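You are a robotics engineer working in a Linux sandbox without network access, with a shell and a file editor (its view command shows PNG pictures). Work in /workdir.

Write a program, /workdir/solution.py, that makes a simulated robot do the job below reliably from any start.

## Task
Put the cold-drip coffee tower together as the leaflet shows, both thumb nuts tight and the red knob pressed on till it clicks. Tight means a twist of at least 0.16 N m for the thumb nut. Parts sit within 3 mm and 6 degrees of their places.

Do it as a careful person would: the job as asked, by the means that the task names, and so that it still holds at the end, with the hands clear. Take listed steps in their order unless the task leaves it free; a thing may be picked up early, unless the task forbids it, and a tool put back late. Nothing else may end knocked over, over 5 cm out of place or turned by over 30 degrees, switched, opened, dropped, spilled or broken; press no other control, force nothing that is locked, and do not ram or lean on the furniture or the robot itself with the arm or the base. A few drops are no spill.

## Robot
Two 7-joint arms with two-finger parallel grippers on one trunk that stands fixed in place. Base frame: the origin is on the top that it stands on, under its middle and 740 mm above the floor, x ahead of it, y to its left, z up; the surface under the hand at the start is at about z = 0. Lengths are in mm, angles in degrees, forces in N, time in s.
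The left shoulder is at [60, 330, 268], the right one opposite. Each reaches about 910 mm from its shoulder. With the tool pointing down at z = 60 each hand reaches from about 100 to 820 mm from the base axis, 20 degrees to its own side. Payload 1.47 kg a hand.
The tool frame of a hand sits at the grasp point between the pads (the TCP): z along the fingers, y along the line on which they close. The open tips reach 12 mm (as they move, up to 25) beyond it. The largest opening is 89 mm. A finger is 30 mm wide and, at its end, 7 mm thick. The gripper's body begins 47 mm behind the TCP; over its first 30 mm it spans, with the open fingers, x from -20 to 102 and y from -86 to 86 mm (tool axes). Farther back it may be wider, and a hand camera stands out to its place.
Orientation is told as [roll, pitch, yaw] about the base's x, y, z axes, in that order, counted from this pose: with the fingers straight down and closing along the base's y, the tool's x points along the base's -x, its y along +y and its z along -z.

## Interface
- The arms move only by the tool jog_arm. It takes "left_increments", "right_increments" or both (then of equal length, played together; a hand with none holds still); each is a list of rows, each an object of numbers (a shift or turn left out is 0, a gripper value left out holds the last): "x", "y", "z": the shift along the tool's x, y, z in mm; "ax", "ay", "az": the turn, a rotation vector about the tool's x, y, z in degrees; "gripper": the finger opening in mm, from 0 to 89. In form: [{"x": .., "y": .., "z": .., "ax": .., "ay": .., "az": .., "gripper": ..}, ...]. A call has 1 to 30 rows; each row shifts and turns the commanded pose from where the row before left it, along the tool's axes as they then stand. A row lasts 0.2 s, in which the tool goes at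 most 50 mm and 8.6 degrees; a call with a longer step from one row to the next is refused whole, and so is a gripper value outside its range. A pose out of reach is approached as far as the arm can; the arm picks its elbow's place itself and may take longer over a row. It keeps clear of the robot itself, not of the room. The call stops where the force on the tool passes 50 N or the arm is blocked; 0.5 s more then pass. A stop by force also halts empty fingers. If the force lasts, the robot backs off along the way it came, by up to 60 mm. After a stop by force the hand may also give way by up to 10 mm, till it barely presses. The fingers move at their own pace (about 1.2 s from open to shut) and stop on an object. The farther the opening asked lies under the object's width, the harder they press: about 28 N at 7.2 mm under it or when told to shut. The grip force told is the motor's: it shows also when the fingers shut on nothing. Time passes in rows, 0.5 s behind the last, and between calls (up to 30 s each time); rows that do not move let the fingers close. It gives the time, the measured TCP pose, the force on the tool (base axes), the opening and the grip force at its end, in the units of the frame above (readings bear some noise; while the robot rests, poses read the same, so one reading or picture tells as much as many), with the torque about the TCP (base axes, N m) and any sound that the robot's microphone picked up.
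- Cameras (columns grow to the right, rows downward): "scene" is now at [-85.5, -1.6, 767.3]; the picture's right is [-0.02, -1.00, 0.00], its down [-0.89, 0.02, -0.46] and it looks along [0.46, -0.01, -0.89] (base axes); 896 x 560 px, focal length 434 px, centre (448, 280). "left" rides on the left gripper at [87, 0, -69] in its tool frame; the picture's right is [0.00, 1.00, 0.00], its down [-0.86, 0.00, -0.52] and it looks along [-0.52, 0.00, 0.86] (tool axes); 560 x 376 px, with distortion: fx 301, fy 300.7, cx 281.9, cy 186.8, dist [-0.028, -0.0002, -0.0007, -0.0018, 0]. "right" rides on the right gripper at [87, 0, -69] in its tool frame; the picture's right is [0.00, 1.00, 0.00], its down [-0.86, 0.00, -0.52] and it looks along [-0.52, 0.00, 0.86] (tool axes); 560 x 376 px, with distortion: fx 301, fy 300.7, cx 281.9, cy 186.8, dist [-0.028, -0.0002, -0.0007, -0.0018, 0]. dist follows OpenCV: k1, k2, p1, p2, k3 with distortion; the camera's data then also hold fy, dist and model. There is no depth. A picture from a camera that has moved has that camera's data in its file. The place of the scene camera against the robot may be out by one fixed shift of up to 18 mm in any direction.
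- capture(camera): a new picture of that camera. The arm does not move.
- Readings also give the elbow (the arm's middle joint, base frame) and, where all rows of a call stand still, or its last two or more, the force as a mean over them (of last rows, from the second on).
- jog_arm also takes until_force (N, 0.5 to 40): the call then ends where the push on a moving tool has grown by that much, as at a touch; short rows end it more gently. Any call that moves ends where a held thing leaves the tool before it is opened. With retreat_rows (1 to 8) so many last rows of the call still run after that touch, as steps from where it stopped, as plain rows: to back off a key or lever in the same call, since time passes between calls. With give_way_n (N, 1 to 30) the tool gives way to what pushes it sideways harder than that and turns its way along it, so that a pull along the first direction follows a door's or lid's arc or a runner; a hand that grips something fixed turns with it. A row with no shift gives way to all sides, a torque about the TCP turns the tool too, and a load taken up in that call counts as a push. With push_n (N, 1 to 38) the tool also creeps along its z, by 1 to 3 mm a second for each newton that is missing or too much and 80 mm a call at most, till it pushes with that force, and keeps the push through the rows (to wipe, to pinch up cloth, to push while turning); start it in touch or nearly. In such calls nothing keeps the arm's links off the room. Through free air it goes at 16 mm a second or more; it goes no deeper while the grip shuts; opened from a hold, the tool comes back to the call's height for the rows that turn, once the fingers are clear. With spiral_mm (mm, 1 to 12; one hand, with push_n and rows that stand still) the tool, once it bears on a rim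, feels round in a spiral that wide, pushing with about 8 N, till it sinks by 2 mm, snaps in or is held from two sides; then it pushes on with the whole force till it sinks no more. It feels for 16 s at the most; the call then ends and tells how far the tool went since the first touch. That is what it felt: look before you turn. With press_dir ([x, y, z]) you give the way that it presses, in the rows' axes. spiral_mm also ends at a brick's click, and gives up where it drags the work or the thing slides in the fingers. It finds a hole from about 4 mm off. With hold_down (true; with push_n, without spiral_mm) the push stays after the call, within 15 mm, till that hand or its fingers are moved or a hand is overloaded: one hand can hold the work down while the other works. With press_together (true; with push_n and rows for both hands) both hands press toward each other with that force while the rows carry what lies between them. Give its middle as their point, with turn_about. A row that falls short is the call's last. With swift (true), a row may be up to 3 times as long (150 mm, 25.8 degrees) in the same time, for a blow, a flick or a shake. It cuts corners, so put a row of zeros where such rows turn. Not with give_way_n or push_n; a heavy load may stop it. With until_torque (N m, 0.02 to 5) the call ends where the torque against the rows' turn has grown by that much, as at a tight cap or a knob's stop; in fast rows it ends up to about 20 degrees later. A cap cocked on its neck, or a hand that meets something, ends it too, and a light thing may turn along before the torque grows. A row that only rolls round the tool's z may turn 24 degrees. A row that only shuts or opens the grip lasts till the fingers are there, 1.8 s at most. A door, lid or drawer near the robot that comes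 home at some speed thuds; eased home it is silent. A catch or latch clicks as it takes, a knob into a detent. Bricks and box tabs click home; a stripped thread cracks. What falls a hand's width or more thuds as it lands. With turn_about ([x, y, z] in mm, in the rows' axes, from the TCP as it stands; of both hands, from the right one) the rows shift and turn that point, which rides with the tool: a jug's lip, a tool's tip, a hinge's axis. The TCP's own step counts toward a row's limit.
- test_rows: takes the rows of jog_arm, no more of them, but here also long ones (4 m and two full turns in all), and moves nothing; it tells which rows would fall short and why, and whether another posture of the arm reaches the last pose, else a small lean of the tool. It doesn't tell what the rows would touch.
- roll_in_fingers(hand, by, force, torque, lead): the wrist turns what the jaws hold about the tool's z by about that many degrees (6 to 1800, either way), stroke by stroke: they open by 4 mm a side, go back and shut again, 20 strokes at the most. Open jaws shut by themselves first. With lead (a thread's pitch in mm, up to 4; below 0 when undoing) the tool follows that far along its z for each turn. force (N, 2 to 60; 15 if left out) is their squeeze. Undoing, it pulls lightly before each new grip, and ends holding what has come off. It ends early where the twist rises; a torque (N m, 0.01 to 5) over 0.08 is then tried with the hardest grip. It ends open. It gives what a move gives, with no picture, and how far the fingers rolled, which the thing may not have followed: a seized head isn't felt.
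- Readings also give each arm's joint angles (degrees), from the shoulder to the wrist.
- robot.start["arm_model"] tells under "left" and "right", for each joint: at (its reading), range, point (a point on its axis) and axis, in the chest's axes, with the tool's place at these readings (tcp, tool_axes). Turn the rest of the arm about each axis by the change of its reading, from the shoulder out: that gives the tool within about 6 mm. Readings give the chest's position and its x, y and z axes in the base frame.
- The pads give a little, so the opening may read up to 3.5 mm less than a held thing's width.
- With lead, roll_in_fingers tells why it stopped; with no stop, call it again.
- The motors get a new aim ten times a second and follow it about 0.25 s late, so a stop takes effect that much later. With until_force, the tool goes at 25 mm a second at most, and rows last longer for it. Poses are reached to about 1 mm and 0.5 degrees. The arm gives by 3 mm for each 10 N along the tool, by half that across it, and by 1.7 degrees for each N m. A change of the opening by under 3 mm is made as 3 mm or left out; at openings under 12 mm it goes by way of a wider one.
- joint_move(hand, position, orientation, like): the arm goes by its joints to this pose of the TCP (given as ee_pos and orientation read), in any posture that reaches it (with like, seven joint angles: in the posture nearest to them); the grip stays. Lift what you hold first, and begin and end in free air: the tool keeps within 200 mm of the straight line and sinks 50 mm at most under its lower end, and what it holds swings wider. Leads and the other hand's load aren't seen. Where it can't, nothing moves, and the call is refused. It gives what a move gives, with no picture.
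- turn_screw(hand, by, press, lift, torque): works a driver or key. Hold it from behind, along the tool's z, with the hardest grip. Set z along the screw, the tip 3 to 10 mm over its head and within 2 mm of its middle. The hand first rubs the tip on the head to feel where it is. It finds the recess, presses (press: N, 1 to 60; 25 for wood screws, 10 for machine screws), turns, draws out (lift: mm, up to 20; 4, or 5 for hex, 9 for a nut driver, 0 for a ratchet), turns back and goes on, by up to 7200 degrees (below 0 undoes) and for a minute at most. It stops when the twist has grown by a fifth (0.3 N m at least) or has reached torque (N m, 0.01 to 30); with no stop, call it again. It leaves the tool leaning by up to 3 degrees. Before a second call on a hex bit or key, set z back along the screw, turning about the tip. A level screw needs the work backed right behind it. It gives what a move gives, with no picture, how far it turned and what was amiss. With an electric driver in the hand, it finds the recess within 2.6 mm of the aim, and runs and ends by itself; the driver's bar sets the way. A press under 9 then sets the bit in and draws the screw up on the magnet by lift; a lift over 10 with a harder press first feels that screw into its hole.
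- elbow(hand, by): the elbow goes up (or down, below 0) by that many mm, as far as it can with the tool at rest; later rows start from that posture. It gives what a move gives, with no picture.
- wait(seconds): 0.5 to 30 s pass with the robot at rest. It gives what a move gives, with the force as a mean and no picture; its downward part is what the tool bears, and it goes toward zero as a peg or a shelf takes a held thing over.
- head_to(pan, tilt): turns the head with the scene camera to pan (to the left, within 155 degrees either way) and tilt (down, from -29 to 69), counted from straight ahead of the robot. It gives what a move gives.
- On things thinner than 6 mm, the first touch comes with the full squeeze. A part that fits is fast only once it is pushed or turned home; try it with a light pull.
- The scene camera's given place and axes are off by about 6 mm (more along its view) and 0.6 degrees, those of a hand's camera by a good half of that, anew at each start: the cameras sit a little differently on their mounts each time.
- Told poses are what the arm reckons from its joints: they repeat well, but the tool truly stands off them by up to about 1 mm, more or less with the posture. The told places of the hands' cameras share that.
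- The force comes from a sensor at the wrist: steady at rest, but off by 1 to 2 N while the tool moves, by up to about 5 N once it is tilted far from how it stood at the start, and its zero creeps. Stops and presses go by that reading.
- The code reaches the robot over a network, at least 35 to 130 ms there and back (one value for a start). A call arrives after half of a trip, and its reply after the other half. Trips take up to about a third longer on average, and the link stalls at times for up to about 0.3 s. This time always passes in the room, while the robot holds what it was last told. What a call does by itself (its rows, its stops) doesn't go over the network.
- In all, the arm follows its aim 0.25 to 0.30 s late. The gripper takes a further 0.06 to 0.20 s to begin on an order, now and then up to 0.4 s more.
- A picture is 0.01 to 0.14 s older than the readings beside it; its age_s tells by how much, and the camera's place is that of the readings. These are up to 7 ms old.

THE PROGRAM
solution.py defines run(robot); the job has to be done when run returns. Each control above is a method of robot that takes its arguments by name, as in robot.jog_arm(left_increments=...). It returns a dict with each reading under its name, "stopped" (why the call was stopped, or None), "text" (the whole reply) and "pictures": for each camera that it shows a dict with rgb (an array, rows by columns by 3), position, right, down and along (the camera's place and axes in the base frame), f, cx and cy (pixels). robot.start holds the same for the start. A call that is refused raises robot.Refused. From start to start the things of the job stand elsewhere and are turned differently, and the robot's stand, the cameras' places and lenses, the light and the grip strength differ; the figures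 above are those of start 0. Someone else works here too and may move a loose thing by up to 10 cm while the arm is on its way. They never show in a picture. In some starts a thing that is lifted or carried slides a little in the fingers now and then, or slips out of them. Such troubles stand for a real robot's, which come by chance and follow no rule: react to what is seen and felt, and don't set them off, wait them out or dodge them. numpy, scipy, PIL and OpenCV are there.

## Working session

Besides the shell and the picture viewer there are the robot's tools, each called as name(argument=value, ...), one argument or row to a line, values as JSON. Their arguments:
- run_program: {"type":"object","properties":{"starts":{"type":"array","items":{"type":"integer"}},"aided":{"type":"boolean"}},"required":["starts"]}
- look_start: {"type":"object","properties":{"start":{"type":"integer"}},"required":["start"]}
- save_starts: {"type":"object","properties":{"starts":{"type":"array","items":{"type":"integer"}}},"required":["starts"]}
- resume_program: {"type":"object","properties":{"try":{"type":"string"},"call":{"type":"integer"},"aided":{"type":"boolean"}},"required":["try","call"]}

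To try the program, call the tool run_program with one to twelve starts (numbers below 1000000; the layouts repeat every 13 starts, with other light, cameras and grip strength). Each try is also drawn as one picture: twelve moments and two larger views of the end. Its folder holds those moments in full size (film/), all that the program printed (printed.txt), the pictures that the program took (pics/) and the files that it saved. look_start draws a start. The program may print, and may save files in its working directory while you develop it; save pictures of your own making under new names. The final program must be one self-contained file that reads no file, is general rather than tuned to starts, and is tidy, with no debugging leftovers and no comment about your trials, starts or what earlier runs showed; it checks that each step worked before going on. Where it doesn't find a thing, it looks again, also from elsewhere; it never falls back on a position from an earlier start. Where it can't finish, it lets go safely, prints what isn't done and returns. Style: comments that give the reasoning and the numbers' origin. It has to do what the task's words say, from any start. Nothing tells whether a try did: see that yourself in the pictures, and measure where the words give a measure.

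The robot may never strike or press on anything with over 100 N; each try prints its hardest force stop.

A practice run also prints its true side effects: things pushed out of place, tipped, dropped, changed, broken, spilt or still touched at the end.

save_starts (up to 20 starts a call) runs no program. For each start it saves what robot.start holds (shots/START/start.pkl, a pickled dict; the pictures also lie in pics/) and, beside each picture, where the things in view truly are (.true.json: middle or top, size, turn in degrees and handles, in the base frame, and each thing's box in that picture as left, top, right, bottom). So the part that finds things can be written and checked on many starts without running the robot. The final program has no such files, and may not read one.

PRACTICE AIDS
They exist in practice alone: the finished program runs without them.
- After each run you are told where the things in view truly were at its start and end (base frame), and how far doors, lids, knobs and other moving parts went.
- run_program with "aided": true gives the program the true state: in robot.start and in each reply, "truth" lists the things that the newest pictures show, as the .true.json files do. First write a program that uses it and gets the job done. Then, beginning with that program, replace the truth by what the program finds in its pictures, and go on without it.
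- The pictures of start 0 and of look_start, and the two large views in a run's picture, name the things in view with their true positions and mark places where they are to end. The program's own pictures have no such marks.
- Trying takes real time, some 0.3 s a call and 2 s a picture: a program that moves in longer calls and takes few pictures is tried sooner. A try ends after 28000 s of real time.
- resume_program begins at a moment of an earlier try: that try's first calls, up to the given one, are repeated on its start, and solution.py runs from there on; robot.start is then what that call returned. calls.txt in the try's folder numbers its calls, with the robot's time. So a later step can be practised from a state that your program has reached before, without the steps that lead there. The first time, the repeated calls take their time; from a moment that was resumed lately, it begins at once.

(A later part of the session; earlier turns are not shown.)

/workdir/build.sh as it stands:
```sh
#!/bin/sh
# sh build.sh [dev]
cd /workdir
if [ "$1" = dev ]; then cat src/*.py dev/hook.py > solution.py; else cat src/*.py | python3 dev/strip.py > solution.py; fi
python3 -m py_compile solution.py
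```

```bash
cd /workdir; cat src/40_arm.py src/50_cell.py
```

```text
# ---------------------------------------------------------------- arms

class Link:
    """The robot, and the newest of each of its readings."""

    def __init__(self, robot):
        self.robot, self.now = robot, dict(robot.start)

    def __call__(self, control, **arguments):
        try:
            reply = getattr(self.robot, control)(**arguments)
        except self.robot.Refused as refusal:
            raise Trouble(f"{control} was refused: {refusal}") from None
        self.now.update(reply)
        return reply


class Arm:
    """One arm: its kinematics, its moves, its camera and what it holds."""

    def __init__(self, link, side):
        self.link, self.side = link, side
        model, chest = link.now["arm_model"][side], np.array(link.now["chest position"])
        chest_axes = np.array(link.now["chest axes"])
        self.rest = np.array(model["at"])
        self.limits = np.array(model["range"]) + (4, -4)
        self.pivots = np.array(model["point"]) @ chest_axes + chest
        self.axles = unit(np.array(model["axis"]) @ chest_axes)
        self.rest_p = np.array(model["tcp"]) @ chest_axes + chest
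        self.rest_R = Rotation.from_matrix((np.array(model["tool_axes"]) @ chest_axes).T).as_matrix()
        self.shoulder = flat(self.pivots[0])
        (p, R), picture = self.pose, link.now["pictures"][side]
        self.camera = (picture["position"] - p) @ R, np.array([picture[k] for k in ("right", "down", "along")]) @ R
        self.mount = np.zeros(7)  # the camera's mount error, see View.correct
        self.held = None  # the held thing, in the tool's frame
        self.grasp = self.taken_from = None  # how it was gripped, and where it stood
        self.set_home(self.raised(0))
        self.aim = self.pose  # rows add to the commanded pose, so it is tracked here

    def reading(self, name):
        return np.array(self.link.now[f"{self.side}_{name}"], float)

    @property
    def pose(self):
        angles = self.reading("orientation")
        return self.reading("ee_pos"), Rotation.from_euler("xyz", angles, degrees=True).as_matrix() @ DOWN

    @property
    def opening(self):
        return float(self.reading("grip_width"))

    def chain(self, joints):
        """The tool's pose and each joint's point and axis at these angles."""
        R, shift = np.eye(3), np.zeros(3)
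        points, axles = np.zeros((7, 3)), np.zeros((7, 3))
        for k, change in enumerate(joints - self.rest):
            points[k], axles[k] = R @ self.pivots[k] + shift, R @ self.axles[k]
            R = R @ turn(self.axles[k] * change)
            shift = points[k] - R @ self.pivots[k]
        return R @ self.rest_p + shift, R @ self.rest_R, points, axles

    def polar(self, p, R):
        """Bearing and distance from the shoulder, and the hand's turn against that bearing."""
        out = flat(p) - self.shoulder
        return bearing(out), length(out), wrap(camera_side(R) - bearing(out))

    def solve(self, p, R):
        """Joint angles for a pose with the elbow straight up, or None. Past 150
        degrees of wrist turn the arm would leave that posture by itself."""
        around, _, twist = self.polar(p, R)
        if abs(twist) > 150:
            return None
        side = np.sign(self.shoulder[1])
        joints = np.array([-side * around, 0, 0, 90, 0, 90, side * twist])
        for _ in range(30):
            at, axes, points, axles = self.chain(joints)
            # 200 mm count as much as a radian; the last row holds the third joint at zero.
            miss = np.r_[(p - at) / 200, np.radians(turn_vector(R @ axes.T)), -0.01 * np.radians(joints[2])]
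            if length(miss[:6]) < 0.0005:
                return joints
            slope = np.vstack([np.cross(axles, at - points).T / 200, axles.T, 0.01 * np.eye(7)[2]])
            step = np.degrees(np.linalg.solve(slope.T @ slope + 1e-6 * np.eye(7), slope.T @ miss))
            joints = np.clip(joints + step * min(1, 25 / np.abs(step).max()), *self.limits.T)
        return None

    def raised(self, around):
        """The posture with the hand drawn in high over everything, at that bearing."""
        return self.solve(self.shoulder + 230 * heading(around) + 540 * UP, tool_axes(around))

    def balls(self, joints):
        """Centres and radii of balls that cover the arm from the upper arm to the wrist."""
        points = self.chain(joints)[2]
        links = [np.linspace(points[a], points[b], n) for a, b, n in ((1, 3, 6), (3, 5, 8), (5, 6, 3))]
        return np.vstack(links), np.r_[np.full(14, 62.0), 62, 58, 45]

    def set_home(self, joints):
        """Notes the posture in which it parks, and balls that cover it there, with hand and column."""
        centres, radii = self.balls(joints)
        ends = [self.chain(joints)[0] + 60 * UP, self.shoulder + 100 * UP, self.shoulder + 180 * UP]
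        self.home, self.parked = joints, (np.vstack([centres, ends]), np.r_[radii, 105, 62, 62])

    def body(self):
        """The arm and its hand as they stand, as things that hide others."""
        (p, R), points = self.pose, self.chain(self.reading("joint angles"))[2]
        parts = [Thing("hand", p, R=R, solids=[Solid("black", -170, 30, 20, half=(75, 70), at=(25, 0))])]
        for a, b in zip(points[[1, 3, 5]], points[[3, 5, 6]]):
            along = Rotation.align_vectors([b - a], [UP])[0].as_matrix()
            parts.append(Thing("link", a, R=along, solids=[Solid("white", -60, length(b - a) + 60, 70)]))
        return parts

    def move(self, poses, step=40.0, touch=None, rest=1):
        """Goes through the poses in straight lines, `step` mm a row. With `touch`
        it stops at that many newtons. Tells whether it was stopped."""
        way = [self.aim]
        for p, R in poses:
            p0, R0 = way[-1]
            swing = turn_vector(R0.T @ R)
            n = int(max(length(p - p0) / step, length(swing) / 8)) + 1
            way += [(p0 + (p - p0) * k / n, R0 @ turn(swing * k / n)) for k in range(1, n + 1)]
        way += [way[-1]] * rest
        while len(way) > 1:
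            leg, way = way[:31], way[30:]
            rows = [dict(zip(("x", "y", "z", "ax", "ay", "az"), np.r_[(b - a) @ A, turn_vector(A.T @ B)].tolist()))
                    for (a, A), (b, B) in zip(leg, leg[1:])]
            reply = self.link("jog_arm", **{f"{self.side}_increments": rows}, **({"until_force": touch} if touch else {}))
            if reply["stopped"]:
                # A stop leaves the commanded pose on the line, where the tool has got to.
                here = self.pose[0]
                line = [(a + (b - a) * share, A) for (a, A), (b, _) in zip(leg, leg[1:]) for share in np.linspace(0, 1, 41)]
                self.aim = min(line, key=lambda pose: length(pose[0] - here))
                return True
            self.aim = leg[-1]
        return False

    def go(self, poses, step=40.0, touch=None):
        """A move through free air, which must end where it was sent."""
        p, R = poses[-1]
        for _ in range(3):
            if self.move(poses, step, touch):
                raise Trouble(f"the {self.side} hand met something on its way")
            if length(self.pose[0] - p) < 2.0 and length(turn_vector(self.pose[1].T @ R)) < 0.8:
                return
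            if length(self.pose[0] - p) > 15:
                break
            self.aim, poses = self.pose, [(p, R)]
        self.aim = self.pose
        raise Trouble(f"the {self.side} hand fell short")

    def shift(self, by, step=40.0, touch=None):
        return self.move([(self.aim[0] + by, self.aim[1])], step, touch)

    def swing(self, joints):
        """Goes by the joints, all evenly, so the elbow stays up; rows would let it
        sag sideways. Legs of 50 degrees keep the tool near the straight line."""
        start = self.reading("joint angles")
        legs = int(np.abs(joints - start)[:4].max() / 50) + 1
        for like in np.linspace(start, joints, legs + 1)[1:]:
            p, R = self.chain(like)[:2]
            angles = Rotation.from_matrix(R @ DOWN).as_euler("xyz", degrees=True)
            reply = self.link("joint_move", hand=self.side, position=p.tolist(), orientation=angles.tolist(), like=like.tolist())
            self.aim = self.pose if reply["stopped"] else (p, R)
            if reply["stopped"]:
                raise Trouble(f"the {self.side} hand was stopped: {reply['stopped']}")

    def roll(self, by, sink=0.0, step=24.0, torque=None):
        """Turns the tool about its z, going `sink` mm along it. With `torque` it stops
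        at that many N m. Tells whether it was stopped."""
        n = int(np.ceil(abs(by) / step))
        rows = [{"az": by / n, "z": sink / n}] * n
        reply = self.link("jog_arm", **{f"{self.side}_increments": rows}, **({"until_torque": torque} if torque else {}))
        p, R = self.aim
        self.aim = self.pose if reply["stopped"] else (p + sink * R[:, 2], R @ turn_z(by))
        return bool(reply["stopped"])

    def grip(self, opening):
        self.link("jog_arm", **{f"{self.side}_increments": [{"gripper": float(np.clip(opening, 0, 89))}]})

    def skin(self, opening=None):
        """Points on the hand and on what it holds, in the tool's frame."""
        own = hand_points(round(self.opening if opening is None else opening))
        return np.vstack([own, self.held.rims()]) if self.held else own

    def look(self, near):
        """A picture from the hand's camera, once the arm has come to rest."""
        self.link("wait", seconds=0.5)
        picture, (p, R) = self.link("capture", camera=self.side)["pictures"][self.side], self.pose
        # The camera's told place wanders by 1 mm against the tool's; a held part must not.
        right, down, along = self.camera[1] @ R.T
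        picture = dict(picture, position=p + R @ self.camera[0], right=right, down=down, along=along)
        view = View(picture, [fingers(p, R, self.opening)] + near)
        view.correct(self.mount)
        return view


# ---------------------------------------------------------------- getting about

class Cell:
    """What is known of the table, and clear ways for the hands over it."""

    def __init__(self, robot):
        self.link = Link(robot)
        self.arms = [Arm(self.link, side) for side in ("left", "right")]
        self.fixed = [Thing("mast", (0, 0, 0))] + [Thing("column", arm.shoulder) for arm in self.arms]
        self.loose = []  # all that stands about on the table
        self.tower = []  # the base and the parts on it
        self.table = self.room = None  # outlines, as rows of (normal, offset)

    @property
    def base(self):
        return self.tower[0]

    def things(self, *but):
        return [t for t in self.fixed + self.loose + self.tower if t not in but]

    def other(self, arm):
        return self.arms[1 - self.arms.index(arm)]

    def gap(self, arm, joints, skin, but=()):
        """The least distance of arm, hand and load from anything, up to 30 mm."""
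        if joints is None:
            return -np.inf
        p, R = arm.chain(joints)[:2]
        skin = p + skin @ R.T
        centres, radii = arm.balls(joints)
        gap = 30.0 if skin[:, 2].min() > 1.5 else 0.0
        for thing in self.things(*but):
            if length(flat(thing.p - p)) < thing.radius + 260:
                gap = min(gap, thing.distance(skin).min())
            if thing.height + thing.p[2] > 100 and thing.kind != "column":
                gap = min(gap, (thing.distance(centres, exact=100) - radii).min())
        if self.room is not None:
            gap = min(gap, depth_in(self.room, skin[::7]).min(), (depth_in(self.room, centres) - radii).min())
        # The other arm is parked while this one moves; the robot refuses to come within 85 mm of it.
        theirs, sizes = self.other(arm).parked
        mine, own = np.vstack([centres, skin[::40]]), np.r_[radii, np.zeros(len(skin[::40]))]
        gap = min(gap, (np.linalg.norm(mine[:, None] - theirs, axis=2) - own[:, None] - sizes).min() - 85)
        return float(gap)

    def way_gap(self, arm, poses, skin, but=(), least=-np.inf):
        """The least gap along a row of poses; it gives up once that is under `least`."""
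        gap = np.inf
        for p, R in poses:
            gap = min(gap, self.gap(arm, arm.solve(p, R), skin, but))
            if gap < least or gap == -np.inf:
                break
        return gap

    def climb(self, arm, p, R, margin):
        """Clear poses from this one upward, drawn in or out where straight up isn't clear."""
        skin, poses = arm.skin(), [(p, R)]
        margin = min(margin, self.way_gap(arm, poses, skin) - 1)
        out = unit(flat(p) - arm.shoulder)
        while p[2] < 520:
            steps = (p + 25 * UP + aside * out for aside in (0, -20, 20, -40))
            p = next((q for q in steps if self.way_gap(arm, [(q, R)], skin) > margin), None)
            if p is None:
                break
            poses.append((p, R))
        return poses

    def can_swing(self, arm, start, end, margin):
        """Whether the even turn of all joints from one posture to another is clear."""
        if start is None or end is None:
            return False
        skin = arm.skin()
        # So many degrees of each joint move the hand by about 25 mm.
        n = int((np.abs(end - start) / (2.5, 2.5, 4, 3.5, 8, 8, 12)).max()) + 2
        ends = min(self.gap(arm, joints, skin) for joints in (start, end))
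        least = max(min(margin, ends - 2), 2)
        # Every fourth posture first: most ways that fail do so for a long stretch.
        way = np.linspace(start, end, n)
        return all(self.gap(arm, joints, skin) > least for k in (2, 0, 1, 3) for joints in way[k::4])

    def travel(self, arm, p, R):
        """Takes the hand to a pose: up, across by the joints and down, as low as is clear."""
        self.park(self.other(arm))
        # The valve in its holder, 114 mm, is the tallest part that might stand there unseen.
        lowest = 130 - min((arm.skin() @ axes.T)[:, 2].min() for axes in (R, arm.aim[1]))
        side = np.sign(arm.shoulder[1])
        for margin in (20, 7):
            up, down = self.climb(arm, *arm.aim, margin), self.climb(arm, p, R, margin)
            tops = [[k for k, (q, _) in enumerate(way) if q[2] >= min(lowest, way[-1][0][2])][::2] for way in (up, down)]
            for around, (i, j) in itertools.product((None, -35 * side), sorted(itertools.product(*tops), key=sum)):
                stops = [arm.solve(*up[i]) if i else arm.reading("joint angles"), arm.solve(*down[j])]
                if around is not None:
                    # A detour by a point in front of the shoulder, where the elbow has most room.
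                    front = arm.shoulder + 330 * heading(around) + max(up[i][0][2], down[j][0][2], 380) * UP
                    stops.insert(1, arm.solve(front, tool_axes(around)))
                if all(self.can_swing(arm, a, b, margin) for a, b in zip(stops, stops[1:])):
                    if i:
                        arm.go(up[1:i + 1])
                    for joints in stops[1:]:
                        arm.swing(joints)
                    if j:
                        arm.go(down[j - 1::-1])
                    return
        raise Trouble(f"the {arm.side} hand has no clear way")

    def park(self, arm):
        p, R = arm.chain(arm.home)[:2]
        if length(arm.pose[0] - p) > 10:
            self.travel(arm, p, R)

    def choose_homes(self):
        """Each arm parks as far round to its own side as there is room."""
        for arm in self.arms:
            for around in (50, 25):
                home = arm.raised(around * np.sign(arm.shoulder[1]))
                if self.gap(arm, home, hand_points(89)) > 20:
                    arm.set_home(home)
                    arm.swing(home)
                    break


def depth_in(outline, pts):
    """How far points lie inside a convex outline."""
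    return -(pts[..., :2] @ outline[:, :2].T + outline[:, 2]).max(-1)
```

```bash
cd /workdir; cat src/60_survey.py src/70_plan.py dev/hook.py
```

```text
# ---------------------------------------------------------------- finding the parts

# Large and plain things come first: once found, they can't be taken for others.
SEARCH_ORDER = ("leaflet", "base", "tank", "walnut", "beech", "holder", "lid", "dish", "funnel",
                "cylinder", "carafe", "filter", "knob", "nut", "nut")
# Poses to look from, in rounds: x, y, z and the camera's side for the left hand,
# mirrored for the right. All lie over the leaflet, which is 265 mm high.
LOOKOUTS = ((), ((190, 50, 330, 0), (520, 220, 420, 0)),
            ((330, 220, 430, 110), (330, 400, 430, -120), (620, 150, 380, -20), (120, 130, 380, -60)))
SOCKET = np.array([40.0, 0.0, 6.0])  # where the valve stands in its holder


def off_by(thing, mm, degrees, rise=0.4):
    """How far off an upright thing may be, for `fit`."""
    return thing, (mm, mm, rise, 0.2, 0.2, 0 if thing.is_round else degrees)


class Survey(Cell):
    """Finds the things on the table, and keeps an eye on them."""

    def __init__(self, robot):
        super().__init__(robot)
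        self.scene_mount = np.zeros(7)

    def look(self, arm):
        return arm.look(self.other(arm).body())

    def overview(self):
        picture = self.link("capture", camera="scene")["pictures"]["scene"]
        view = View(picture, self.arms[0].body() + self.arms[1].body())
        view.correct(self.scene_mount)
        return view

    def look_from(self, arm, poses):
        """Pictures from those of the poses that the hand can get to."""
        views = []
        for p, R in poses:
            if self.way_gap(arm, [(p, R)], arm.skin()) > 10:
                try:
                    self.travel(arm, p, R)
                except Trouble:
                    continue
                views.append(self.look(arm))
        self.park(arm)
        return views

    def outline_table(self, view):
        """The hands keep over the table, for a wall may stand right behind any edge,
        and over the strip in which the arms stand and their elbows swing."""
        green = cv2.morphologyEx((view.odds["table"] > 0.6).astype(np.uint8), cv2.MORPH_OPEN, np.ones((7, 7)))
        _, labels, stats, _ = cv2.connectedComponentsWithStats(green)
        pixels = np.argwhere(labels == 1 + stats[1:, cv2.CC_STAT_AREA].argmax())[::7, ::-1]
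        top = view.on_level(pixels, 0)[:, :2]
        self.table = ConvexHull(top).equations
        self.room = ConvexHull(np.vstack([top, list(itertools.product((-400, 400), (-450, 450)))])).equations

    def refine(self, thing, views, reaches=(7, 5, 3, 2, 2)):
        """Fits a standing thing to its edges in the nearest views. Gives the share
        of them that was found, or None if no view shows it."""
        top = thing.p + thing.height * UP
        views = [v for v in views if v.shows(v.project(top), 10) and not v.hidden(top[None], self.things(thing))[0]]
        views = sorted(views, key=lambda v: length(v.eye - top))[:4]
        return fit([off_by(thing, 5, 3)], views, self.things(thing), reaches=reaches)[0] if views else None

    def is_gone(self, thing, views):
        """Whether the bare table shows where a thing was known to stand; through the clear carafe it shows by half."""
        return any(view.share("table", thing, self.things(thing)) > 0.8 for view in views)

    def missing(self, kinds):
        kinds = list(kinds)
        for thing in self.loose + self.tower:
            if thing.kind in kinds:
                kinds.remove(thing.kind)
        return kinds

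    def search(self, kinds, views):
        """Looks for things of these kinds in the pictures, by colour and then by their edges."""
        chart, found = Map(views), []
        for kind in kinds:
            score, thing = chart.best(kind, self.things())
            note("found", kind, score, thing.p, thing.yaw)
            # Clear things score 0.2 to 0.6, the others over 0.4; the arms' white flanges pass for a filter at 0.4.
            if score > (0.5 if kind == "filter" else 0.2):
                self.loose.append(thing)
                found.append(thing)
                if kind == "holder":
                    self.find_valve(thing, views)
        for thing in found:
            shelves = [t for t in self.loose if t.kind in ("walnut", "beech") and thing.is_round]
            thing.p[2] = 10 * any(t.distance(thing.p + 5 * UP[None])[0] < 0 for t in shelves)
        # Until the cameras are trued on the base, the pictures don't agree on edges.
        self.prune([t for t in found if self.tower], views)

    def prune(self, things, views):
        """Forgets those of the things whose edges the pictures don't bear out."""
        for thing in things:
            found = None if thing.kind == "leaflet" else self.refine(thing, views)
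            note("refined", thing.kind, found, thing.p, thing.yaw)
            if found is not None and found < 0.3:
                self.loose.remove(thing)

    def find_valve(self, holder, views):
        """The holder looks alike from both ends, but for the valve in one of them."""
        self.loose = [t for t in self.loose if t.kind != "valve"]
        if self.missing(["valve"]):
            ends = [holder.moved(holder.p, holder.R @ turn_z(half)) for half in (0, 180)]
            stems = [Thing("stem", end.world(SOCKET), solids=SHAPES["valve"][2:]) for end in ends]
            brass = [sum(view.share("brass", stem, self.things(holder)) for view in views) for stem in stems]
            note("valve", brass)
            holder.R = ends[int(np.argmax(brass))].R
            self.loose.append(Thing("valve", holder.world(SOCKET)))

    def rounds(self):
        """Pictures from ever more places."""
        for spots in LOOKOUTS:
            views = []
            for arm, mirror in zip(self.arms, (1, -1)):
                views += self.look_from(arm, [(np.array([x, mirror * y, z], float), tool_axes(mirror * side))
                                              for x, y, z, side in spots])
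            yield views if spots else [self.overview()] + [self.look(arm) for arm in self.arms]

    def survey(self, views=()):
        """Brings the stock of things up to date, looking from more places while one is missing."""
        views = list(views)
        for number, more in enumerate(self.rounds()):
            views += more
            if number == 1:
                self.loose = [t for t in self.loose if t.kind == "leaflet" or not self.is_gone(t, views)]
                self.prune(self.loose[:], views)
            if number >= 1:
                self.search(self.missing(SEARCH_ORDER), views)
                if not self.missing(SEARCH_ORDER):
                    break

    def calibrate(self, arm):
        """Finds the hand camera's mount error from views of the tower's base, with the wrist turned all ways."""
        out = flat(self.base.p) - arm.shoulder
        over = arm.shoulder + unit(out) * np.clip(length(out), 260, 570)
        spots = ((0, 380, -120), (0, 270, -120), (0, 270, -40), (0, 270, 40), (0, 270, 120), (70, 290, 120))
        views = self.look_from(arm, [(over - back * unit(out) + z * UP, tool_axes(bearing(out) + twist))
                                     for back, z, twist in spots])
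        self.tower[0] = Map(views, self.base.p[:2], 200).best("base", self.things(self.base))[1]
        found, = fit([off_by(self.base, 10, 3)], views, mount=arm.mount, reaches=(16, 12, 8, 5, 3, 2, 2))
        note("calibrated", arm.side, arm.mount, found, self.base.p, self.base.yaw)
        if found < 0.6:
            raise Trouble(f"the {arm.side} camera doesn't make out the tower's base")
        return views

    def get_bearings(self):
        """Finds the base and the leaflet roughly, trues all cameras on the base, then finds the rest."""
        for arm in self.arms:
            arm.go([(flat(arm.pose[0]) + max(arm.pose[0][2], 400) * UP, arm.pose[1])])
        for arm in self.arms:
            arm.swing(arm.home)
        self.link("head_to", pan=0, tilt=62)
        self.outline_table(self.overview())
        views = []
        for more in self.rounds():
            views += more
            self.search(self.missing(("leaflet", "base")), views)
            if not self.missing(("leaflet", "base")):
                break
        self.tower = [t for t in self.loose if t.kind == "base"]
        if not self.tower:
            raise Trouble("the tower's base is nowhere to be seen")
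        self.loose.remove(self.base)
        self.choose_homes()
        views = [view for arm in self.arms for view in self.calibrate(arm)]
        # The scene camera may be 25 mm out, more than the fit catches: start from the plain shift.
        self.scene_mount[:] = 0
        scene = self.overview()
        seen = Map([scene], self.base.p[:2], 200).best("base", self.things(self.base))[1]
        self.scene_mount[:3] = flat(self.base.p - seen.p) @ scene.told_axes
        scene.correct(self.scene_mount)
        found, = fit([(self.base, np.zeros(6))], [scene], mount=self.scene_mount, reaches=(9, 7, 5, 3, 2, 2))
        note("scene", found, self.scene_mount)
        for leaflet in self.loose[:]:
            self.loose[0] = Map([scene], leaflet.p[:2], 320).best("leaflet", self.things(leaflet))[1]
        self.survey(views)


# ---------------------------------------------------------------- choosing grasps

# One step of the leaflet. The part is lined up on `onto`, `x` mm along it. Its
# foot ends `seat` mm over the table, and the close fit begins `entry` mm above
# that. It is gripped across `width`, with the fingertips `tips` mm over its foot.
Step = collections.namedtuple("Step", "kind onto seat entry width tips x", defaults=[0.0])
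STEPS = [
    Step("carafe", "base", 16.0, 6.5, 45, 52.5),
    Step("funnel", "carafe", 71.0, 7.0, 48, 9.0),
    Step("walnut", "base", 118.0, 77.5, 58, 2.5),
    Step("cylinder", "walnut", 98.0, 30.0, 42, 43.0),
    Step("filter", "cylinder", 102.0, 54.0, 6, 59.0),
    Step("dish", "filter", 150.5, 23.5, 46, 8.0),
    Step("beech", "base", 196.0, 21.0, 58, 2.5),
    Step("nut", "base", 211.5, 5.5, 24, 6.5, -POST_X),
    Step("nut", "base", 211.5, 5.5, 24, 6.5, POST_X),
    Step("tank", "beech", 186.0, 20.0, 56, 52.0),
    Step("valve", "tank", 179.0, 30.0, 8, 88.0),
    Step("lid", "valve", 257.0, 30.0, 56, 9.0),
    Step("knob", "valve", 283.0, 5.0, 20, 5.0),
]
STEP_OF = {step.kind: step for step in STEPS}
# A way to hold a part: the fingers lean by `tilt`, the hand is `shift` mm off the
# middle toward its camera, which is on the side of that bearing.
Grasp = collections.namedtuple("Grasp", "score arm tilt shift camera opening")


def grasp_pose(thing, grasp):
    """Where the tool must be to hold a thing; tilted, a corner of the fingers hangs lower."""
    step, R = STEP_OF[thing.kind], tool_axes(grasp.camera, grasp.tilt)
    tips = max(step.tips, 2.5 + 15.5 * abs(np.sin(np.radians(grasp.tilt))))
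    return thing.p + grasp.shift * heading(grasp.camera) + tips * UP - tip_reach(step.width) * R[:, 2], R


def way_out(thing, grasp):
    """From a grasp straight up, out of any socket, then back along the fingers."""
    p, R = grasp_pose(thing, grasp)
    lifted = p + (36 if thing.kind == "valve" else 8) * UP
    return [(p, R)] + [(lifted - back * R[:, 2], R) for back in (0, 25, 50, 75)]


class Planner(Survey):
    """Chooses the hand, the side to grip from, and where to set a part down."""

    def __init__(self, robot):
        super().__init__(robot)
        self.tried = collections.Counter()  # grasps begun, by part, arm and tilt

    def seat_of(self, step):
        """The part where it belongs, on the axis of what takes it."""
        onto = next(t for t in self.tower if t.kind == step.onto)
        return Thing(step.kind, flat(onto.world((step.x, 0, onto.height))) + (self.base.p[2] + step.seat) * UP, R=self.base.R)

    def over_tower(self, seat):
        """How far over its seat a part passes above the whole tower."""
        return max(t.p[2] + t.height for t in self.tower) + 18 - seat.p[2]

    def best_side(self, thing, arm, tilt, shift, in_tower=False, but=(), least=1.5):
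        """The best side from which to hold a thing, on the table or in its seat."""
        step = STEP_OF[thing.kind]
        best = Grasp(-np.inf, arm, tilt, shift, 0, 0)
        sides = np.arange(0, 360, 5.0 if in_tower else 10.0) if thing.is_round else (thing.yaw, thing.yaw + 180)
        # What ends under the fingertips is always near them; it only must not be touched.
        under = [t for t in self.tower[1:] if t.p[2] + t.height < thing.p[2] + step.tips + 10]
        options = []
        for camera, spare in itertools.product(sides, (12,) if in_tower else (20, 10, 4)):
            grasp = best._replace(camera=camera, opening=step.width + spare)
            _, distance, twist = arm.polar(*grasp_pose(thing, grasp))
            # In mm of room: a wound wrist, a stretched arm and tight fingers cost a little.
            options.append((abs(twist) / 90 + abs(distance - 420) / 200 + (20 - spare) / 4, grasp))
        for cost, grasp in sorted(options, key=lambda option: option[0]):
            # Past 10 mm more room is no gain.
            needed = max(best.score + cost, least)
            if needed >= 10:
                break
            skin, (p, R) = hand_points(grasp.opening), grasp_pose(thing, grasp)
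            way = [(p + rise * UP, R) for rise in np.linspace(0, self.over_tower(thing), 9)] if in_tower else way_out(thing, grasp)
            gap = min(self.way_gap(arm, way, skin, [thing, *but, *under], needed), 10)
            if gap > needed and self.way_gap(arm, way[:1], skin, but) > min(least, 0.5):
                best = grasp._replace(score=gap - cost)
        return best

    def plan(self, thing, seat=None, but=(), least=1.5):
        """The best grasp of a thing, and whether it can go from there straight into
        its seat; None if no hand can get at it."""
        options = []
        for tilt in (0, 15, -15, 30, -30, 42, -42):
            for arm, shift in itertools.product(self.arms, (0,) if thing.is_round else (0, 20, -20, 40, -40)):
                # A grasp that was tried twice in vain gives way to others.
                cost = abs(tilt) / 8 + abs(shift) / 10 + 8 * (self.tried[thing.kind, arm, tilt] // 2)
                pick = self.best_side(thing, arm, tilt, shift, but=but, least=least)
                if np.isfinite(pick.score) and seat:
                    place = self.best_side(seat, arm, tilt, shift, in_tower=True)
                    options.append((min(pick.score, place.score + 6) - cost, pick, True))
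                # Setting a part down on the way is worth as much as 6 mm of room; the valve can't stand.
                if thing.kind != "valve":
                    options.append((pick.score - cost - 6, pick, False))
            options = [option for option in options if np.isfinite(option[0])]
            if options and tilt <= 0 and max(option[0] for option in options) > 4 - abs(tilt) / 4:
                break
        return max(options, key=lambda option: option[0])[1:] if options else None

    def in_the_way(self, thing):
        """A part that stands on a shelf or over its edge."""
        for other in self.loose:
            if other.kind in STEP_OF and other.is_round and other.kind != "valve" and not thing.is_round:
                if thing.distance(flat(other.p)[None] + thing.p[2] + 5 * UP)[0] < other.radius + 2:
                    return other
        return None

    def blocker(self, thing):
        """The nearest part without which a hand could get at a thing."""
        others = [t for t in self.loose if t.kind in STEP_OF and t.kind != "valve" and t is not thing]
        for other in sorted(others, key=lambda t: length(t.p - thing.p))[:3]:
            if self.plan(thing, but=[other]) and self.plan(other):
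                return other
        return None

    def free_spot(self, kind, grasp, seat=None):
        """A place to set down a held part, from which it can later go into its seat,
        and the grasp that puts it there."""
        spots = np.array([(x, y, 0.0) for x in range(160, 600, 30) for y in range(-420, 421, 30)])
        spots = spots[depth_in(self.table, spots) > 120]
        room = np.min([t.distance(spots + z * UP, exact=300) for t in self.things() for z in (5, 60, 150)], axis=0)
        room -= Thing(kind, (0, 0, 0)).radius
        # 70 mm round it let the open hand in from any side; the middle suits both arms.
        worth = np.minimum(room, 70) - np.linalg.norm(spots - (330, 0, 0), axis=1) / 12
        for k in np.argsort(-worth)[:60]:
            thing = Thing(kind, spots[k], bearing(spots[k] - grasp.arm.shoulder))
            down = self.best_side(thing, grasp.arm, grasp.tilt, grasp.shift)
            if room[k] > 15 and down.score > 2 and (seat is None or (self.plan(thing, seat) or (None, False))[1]):
                return thing, down
        raise Trouble(f"there is no room to set the {kind} down")


# ======== dev hooks
import sys, pickle, traceback, time, copy
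np.set_printoptions(precision=2, suppress=True, linewidth=200)
NAMES={'tower base':'base','glass carafe':'carafe','drip funnel':'funnel','walnut shelf':'walnut','grounds cylinder':'cylinder','stemmed filter':'filter','spreader dish':'dish','beech shelf':'beech','water tank':'tank','drip valve':'valve','tank lid':'lid','thumb nut':'nut','valve knob':'knob','draining holder':'holder','leaflet':'leaflet'}
JOB=[]; LOG=[]; LOOKS=[]
def note(*a):
    j=JOB[0]
    LOG[0].write('%.0f #%d '%(j.link.now['t'],len(LOOKS)-1)+' '.join(('%.2f'%x if isinstance(x,float) else str(np.array(x,float)) if isinstance(x,tuple) else str(x)) for x in a).replace('\n',' | ')+'\n'); LOG[0].flush()
_call=Link.__call__
def _logged(self,control,**kw):
    r=_call(self,control,**kw)
    LOG[1].write('%s %s -> %s\n'%(control,{k:(len(v) if k.endswith('increments') else v) for k,v in kw.items()},r.get('text','').replace('\n',' | ')[:2000]))
    if control=='capture':
        j=JOB[0]; c=kw['camera']; pic=dict(r['pictures'][c]); name='look_%03d'%len(LOOKS); LOOKS.append(name)
        cv2.imwrite(name+'.png',pic.pop('rgb')[:,:,::-1])
        arm=[a for a in j.arms if a.side==c]
        pk=lambda ts:[(t.kind,t.p,t.R) for t in ts]
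        pickle.dump(dict(pic=pic,camera=c,state={k:v for k,v in self.now.items() if k not in('pictures','truth')},truth=r.get('truth'),loose=pk(j.loose),tower=pk(j.tower),
            mount=arm[0].mount.copy() if arm else None,cam=arm[0].camera if arm else None,held=pk([arm[0].held])[0] if arm and arm[0].held else None),open(name+'.pkl','wb'))
    return r
Link.__call__=_logged
_init=Job.__init__
def _i(self,robot): JOB.append(self); _init(self,robot)
Job.__init__=_i
_run=run
def run(robot):
    LOG.extend([open('log.txt','w'),open('wire.txt','w')]); t0=time.process_time()
    try: _run(robot)
    except Exception:
        LOG[0].write(traceback.format_exc()); print(traceback.format_exc()[-300:])
    note('END cpu',time.process_time()-t0)
    for f in LOG: f.close()
```

```bash
cd /workdir; sh build.sh dev && echo ok; ls runs | tail -5
```

```text
ok
012_start133
012_start136
012_start140
013_start3
014_start9
```

run_program(
  starts=[130,131,135,139],
  aided=true,
)

```text
start 130: the program ran to its end; ended at 1529 s after 1003 calls; force stops 0; side effects: none; picture: runs/015_start130/film.png
truly, at the start (base frame, mm): tower base middle [350.0, 20.0, 109.0], turned -1.0 degrees; glass carafe middle [299.0, 352.0, 31.0], turned 104.0 degrees; drip funnel middle [331.0, -119.0, 9.0], turned -163.0 degrees; walnut shelf middle [419.0, 277.0, 5.0], turned -105.0 degrees; grounds cylinder middle [365.0, 130.0, 29.0], turned -6.0 degrees; stemmed filter middle [88.0, 128.0, 36.0], turned -76.0 degrees; spreader dish middle [197.0, -19.0, 8.0], turned -46.0 degrees; beech shelf middle [294.0, -271.0, 5.0], turned -128.0 degrees; water tank middle [200.0, -283.0, 39.0], turned -125.0 degrees; drip valve middle [416.0, -207.0, 60.0], turned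 -115.0 degrees; tank lid middle [171.0, -132.0, 8.0], turned 64.0 degrees; thumb nut middle [152.0, 199.0, 9.0], turned 23.0 degrees; thumb nut middle [527.0, -265.0, 9.0], turned -122.0 degrees; valve knob middle [275.0, 144.0, 8.0], turned -122.0 degrees; draining holder middle [433.0, -171.0, 16.0], turned -115.0 degrees; leaflet middle [655.0, 76.0, 133.0], turned -100.0 degrees
truly, at the end (base frame, mm): tower base middle [350.0, 20.0, 109.0], turned -1.0 degrees; glass carafe middle [351.0, 20.0, 47.0], turned 59.0 degrees; drip funnel middle [351.0, 20.0, 80.0], turned -174.0 degrees; walnut shelf middle [350.0, 20.0, 123.0], turned 179.0 degrees; grounds cylinder middle [351.0, 21.0, 127.0], turned -10.0 degrees; stemmed filter middle [351.0, 20.0, 138.0], turned 167.0 degrees; spreader dish middle [351.0, 21.0, 158.0], turned -18.0 degrees; beech shelf middle [350.0, 19.0, 201.0], turned 179.0 degrees; water tank middle [350.0, 19.0, 225.0], turned -95.0 degrees; drip valve middle [350.0, 18.0, 232.0], turned -85.0 degrees; tank lid middle [350.0, 18.0, 265.0], turned 89.0 degrees; thumb nut middle [292.0, 21.0, 215.0], turned 13.0 degrees; thumb nut middle [408.0, 19.0, 215.0], turned -109.0 degrees; valve knob middle [350.0, 18.0, 285.0], turned -121.0 degrees

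start 131: the program ran to its end; ended at 773 s after 480 calls; force stops 0; side effects: none; picture: runs/015_start131/film.png
truly, at the start (base frame, mm): tower base middle [331.0, -3.0, 109.0], turned -89.0 degrees; glass carafe middle [375.0, 135.0, 31.0], turned -95.0 degrees; drip funnel middle [470.0, 74.0, 9.0], turned 78.0 degrees; walnut shelf middle [300.0, 274.0, 5.0], turned 107.0 degrees; grounds cylinder middle [462.0, 240.0, 29.0], turned -66.0 degrees; spreader dish middle [213.0, 51.0, 8.0], turned 176.0 degrees; beech shelf middle [312.0, -369.0, 5.0], turned -144.0 degrees; water tank middle [473.0, -104.0, 39.0], turned -95.0 degrees; drip valve middle [386.0, -242.0, 60.0], turned -88.0 degrees; tank lid middle [165.0, -120.0, 8.0], turned 94.0 degrees; thumb nut middle [90.0, 225.0, 9.0], turned 78.0 degrees; thumb nut middle [218.0, 126.0, 9.0], turned 28.0 degrees; valve knob middle [58.0, -201.0, 8.0], turned 75.0 degrees; draining holder middle [385.0, -202.0, 16.0], turned -88.0 degrees; leaflet middle [659.0, 17.0, 133.0], turned -79.0 degrees
truly, at the end (base frame, mm): tower base middle [331.0, -3.0, 109.0], turned -89.0 degrees; glass carafe middle [332.0, -3.0, 47.0], turned -100.0 degrees; drip funnel middle [332.0, -4.0, 80.0], turned 48.0 degrees; walnut shelf middle [331.0, -3.0, 123.0], turned 91.0 degrees; grounds cylinder middle [331.0, -3.0, 127.0], turned -106.0 degrees; stemmed filter middle [324.0, -11.0, 141.0], turned 121.0 degrees; spreader dish middle [334.0, -1.0, 165.0], turned 163.0 degrees; beech shelf middle [312.0, -369.0, 5.0], turned -144.0 degrees; water tank middle [473.0, -104.0, 39.0], turned -95.0 degrees; drip valve middle [386.0, -242.0, 60.0], turned -88.0 degrees; tank lid middle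 [165.0, -120.0, 8.0], turned 94.0 degrees; thumb nut middle [90.0, 225.0, 9.0], turned 78.0 degrees; thumb nut middle [218.0, 126.0, 9.0], turned 28.0 degrees; valve knob middle [58.0, -201.0, 8.0], turned 75.0 degrees
dish: the dish doesn't show where it was expected
dish: the dish doesn't show where it was expected
dish: the left hand was stopped: stopped (left hand): the held thing left the tool; the commanded pose is now the measured one
dish: the dish is nowhere to be seen

start 135: the program ran to its end; ended at 1573 s after 991 calls; force stops 0; side effects: none; picture: runs/015_start135/film.png
truly, at the start (base frame, mm): tower base middle [340.0, 189.0, 109.0], turned -88.0 degrees; drip funnel middle [225.0, 271.0, 9.0], turned 179.0 degrees; walnut shelf middle [464.0, 215.0, 5.0], turned 104.0 degrees; grounds cylinder middle [489.0, 489.0, 29.0], turned -30.0 degrees; stemmed filter middle [370.0, 462.0, 36.0], turned -168.0 degrees; spreader dish middle [288.0, 372.0, 8.0], turned -132.0 degrees; beech shelf middle [287.0, -55.0, 5.0], turned -78.0 degrees; water tank middle [364.0, 364.0, 39.0], turned -112.0 degrees; drip valve middle [388.0, -30.0, 60.0], turned -92.0 degrees; tank lid middle [134.0, -65.0, 8.0], turned -25.0 degrees; thumb nut middle [459.0, 97.0, 9.0], turned 6.0 degrees; thumb nut middle [147.0, 233.0, 9.0], turned -125.0 degrees; valve knob middle [57.0, 129.0, 8.0], turned -98.0 degrees; draining holder middle [389.0, 10.0, 16.0], turned -92.0 degrees; leaflet middle [659.0, 146.0, 133.0], turned -82.0 degrees
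truly, at the end (base frame, mm): tower base middle [340.0, 190.0, 109.0], turned -87.0 degrees; glass carafe middle [340.0, 190.0, 47.0], turned 130.0 degrees; drip funnel middle [341.0, 191.0, 80.0], turned 100.0 degrees; walnut shelf middle [340.0, 190.0, 123.0], turned 93.0 degrees; grounds cylinder middle [339.0, 191.0, 127.0], turned -86.0 degrees; stemmed filter middle [340.0, 190.0, 138.0], turned 133.0 degrees; spreader dish middle [339.0, 190.0, 158.0], turned -172.0 degrees; beech shelf middle [340.0, 190.0, 201.0], turned -88.0 degrees; water tank middle [341.0, 190.0, 225.0], turned -147.0 degrees; drip valve middle [341.0, 190.0, 232.0], turned -71.0 degrees; tank lid middle [341.0, 189.0, 266.0], turned 33.0 degrees; thumb nut middle [343.0, 132.0, 215.0], turned 28.0 degrees; thumb nut middle [337.0, 248.0, 215.0], turned -107.0 degrees; valve knob middle [341.0, 190.0, 284.0], turned -51.0 degrees
carafe: the fingers didn't close on the carafe

start 139: the program ran to its end; ended at 1587 s after 1005 calls; force stops 0; side effects: none; picture: runs/015_start139/film.png
truly, at the start (base frame, mm): tower base middle [290.0, 0.0, 109.0], turned -75.0 degrees; glass carafe middle [443.0, 50.0, 31.0], turned 20.0 degrees; drip funnel middle [115.0, -44.0, 9.0], turned 168.0 degrees; walnut shelf middle [315.0, 269.0, 5.0], turned 77.0 degrees; grounds cylinder middle [440.0, 208.0, 29.0], turned -143.0 degrees; stemmed filter middle [220.0, 242.0, 36.0], turned -150.0 degrees; spreader dish middle [124.0, 68.0, 8.0], turned -1.0 degrees; beech shelf middle [271.0, -192.0, 5.0], turned -105.0 degrees; water tank middle [121.0, -200.0, 39.0], turned 113.0 degrees; drip valve middle [433.0, -235.0, 60.0], turned -81.0 degrees; tank lid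 middle [105.0, -147.0, 8.0], turned -138.0 degrees; thumb nut middle [351.0, -323.0, 9.0], turned -159.0 degrees; thumb nut middle [117.0, 122.0, 9.0], turned 9.0 degrees; valve knob middle [397.0, -49.0, 8.0], turned 158.0 degrees; draining holder middle [427.0, -195.0, 16.0], turned -81.0 degrees; leaflet middle [639.0, 82.0, 133.0], turned -95.0 degrees
truly, at the end (base frame, mm): tower base middle [290.0, 0.0, 109.0], turned -76.0 degrees; glass carafe middle [291.0, -1.0, 47.0], turned 14.0 degrees; drip funnel middle [291.0, -1.0, 80.0], turned 128.0 degrees; walnut shelf middle [290.0, 1.0, 123.0], turned -76.0 degrees; grounds cylinder middle [290.0, 1.0, 127.0], turned -179.0 degrees; stemmed filter middle [290.0, 1.0, 138.0], turned -156.0 degrees; spreader dish middle [290.0, 1.0, 158.0], turned 6.0 degrees; beech shelf middle [290.0, 0.0, 201.0], turned -77.0 degrees; water tank middle [291.0, 0.0, 225.0], turned 111.0 degrees; drip valve middle [291.0, 1.0, 232.0], turned -37.0 degrees; tank lid middle [291.0, 1.0, 266.0], turned -162.0 degrees; thumb nut middle [276.0, 56.0, 215.0], turned -116.0 degrees; thumb nut middle [305.0, -56.0, 215.0], turned 101.0 degrees; valve knob middle [291.0, 1.0, 284.0], turned 170.0 degrees
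filter: the filter doesn't go into its seat
filter: the holder is no longer where it was
```

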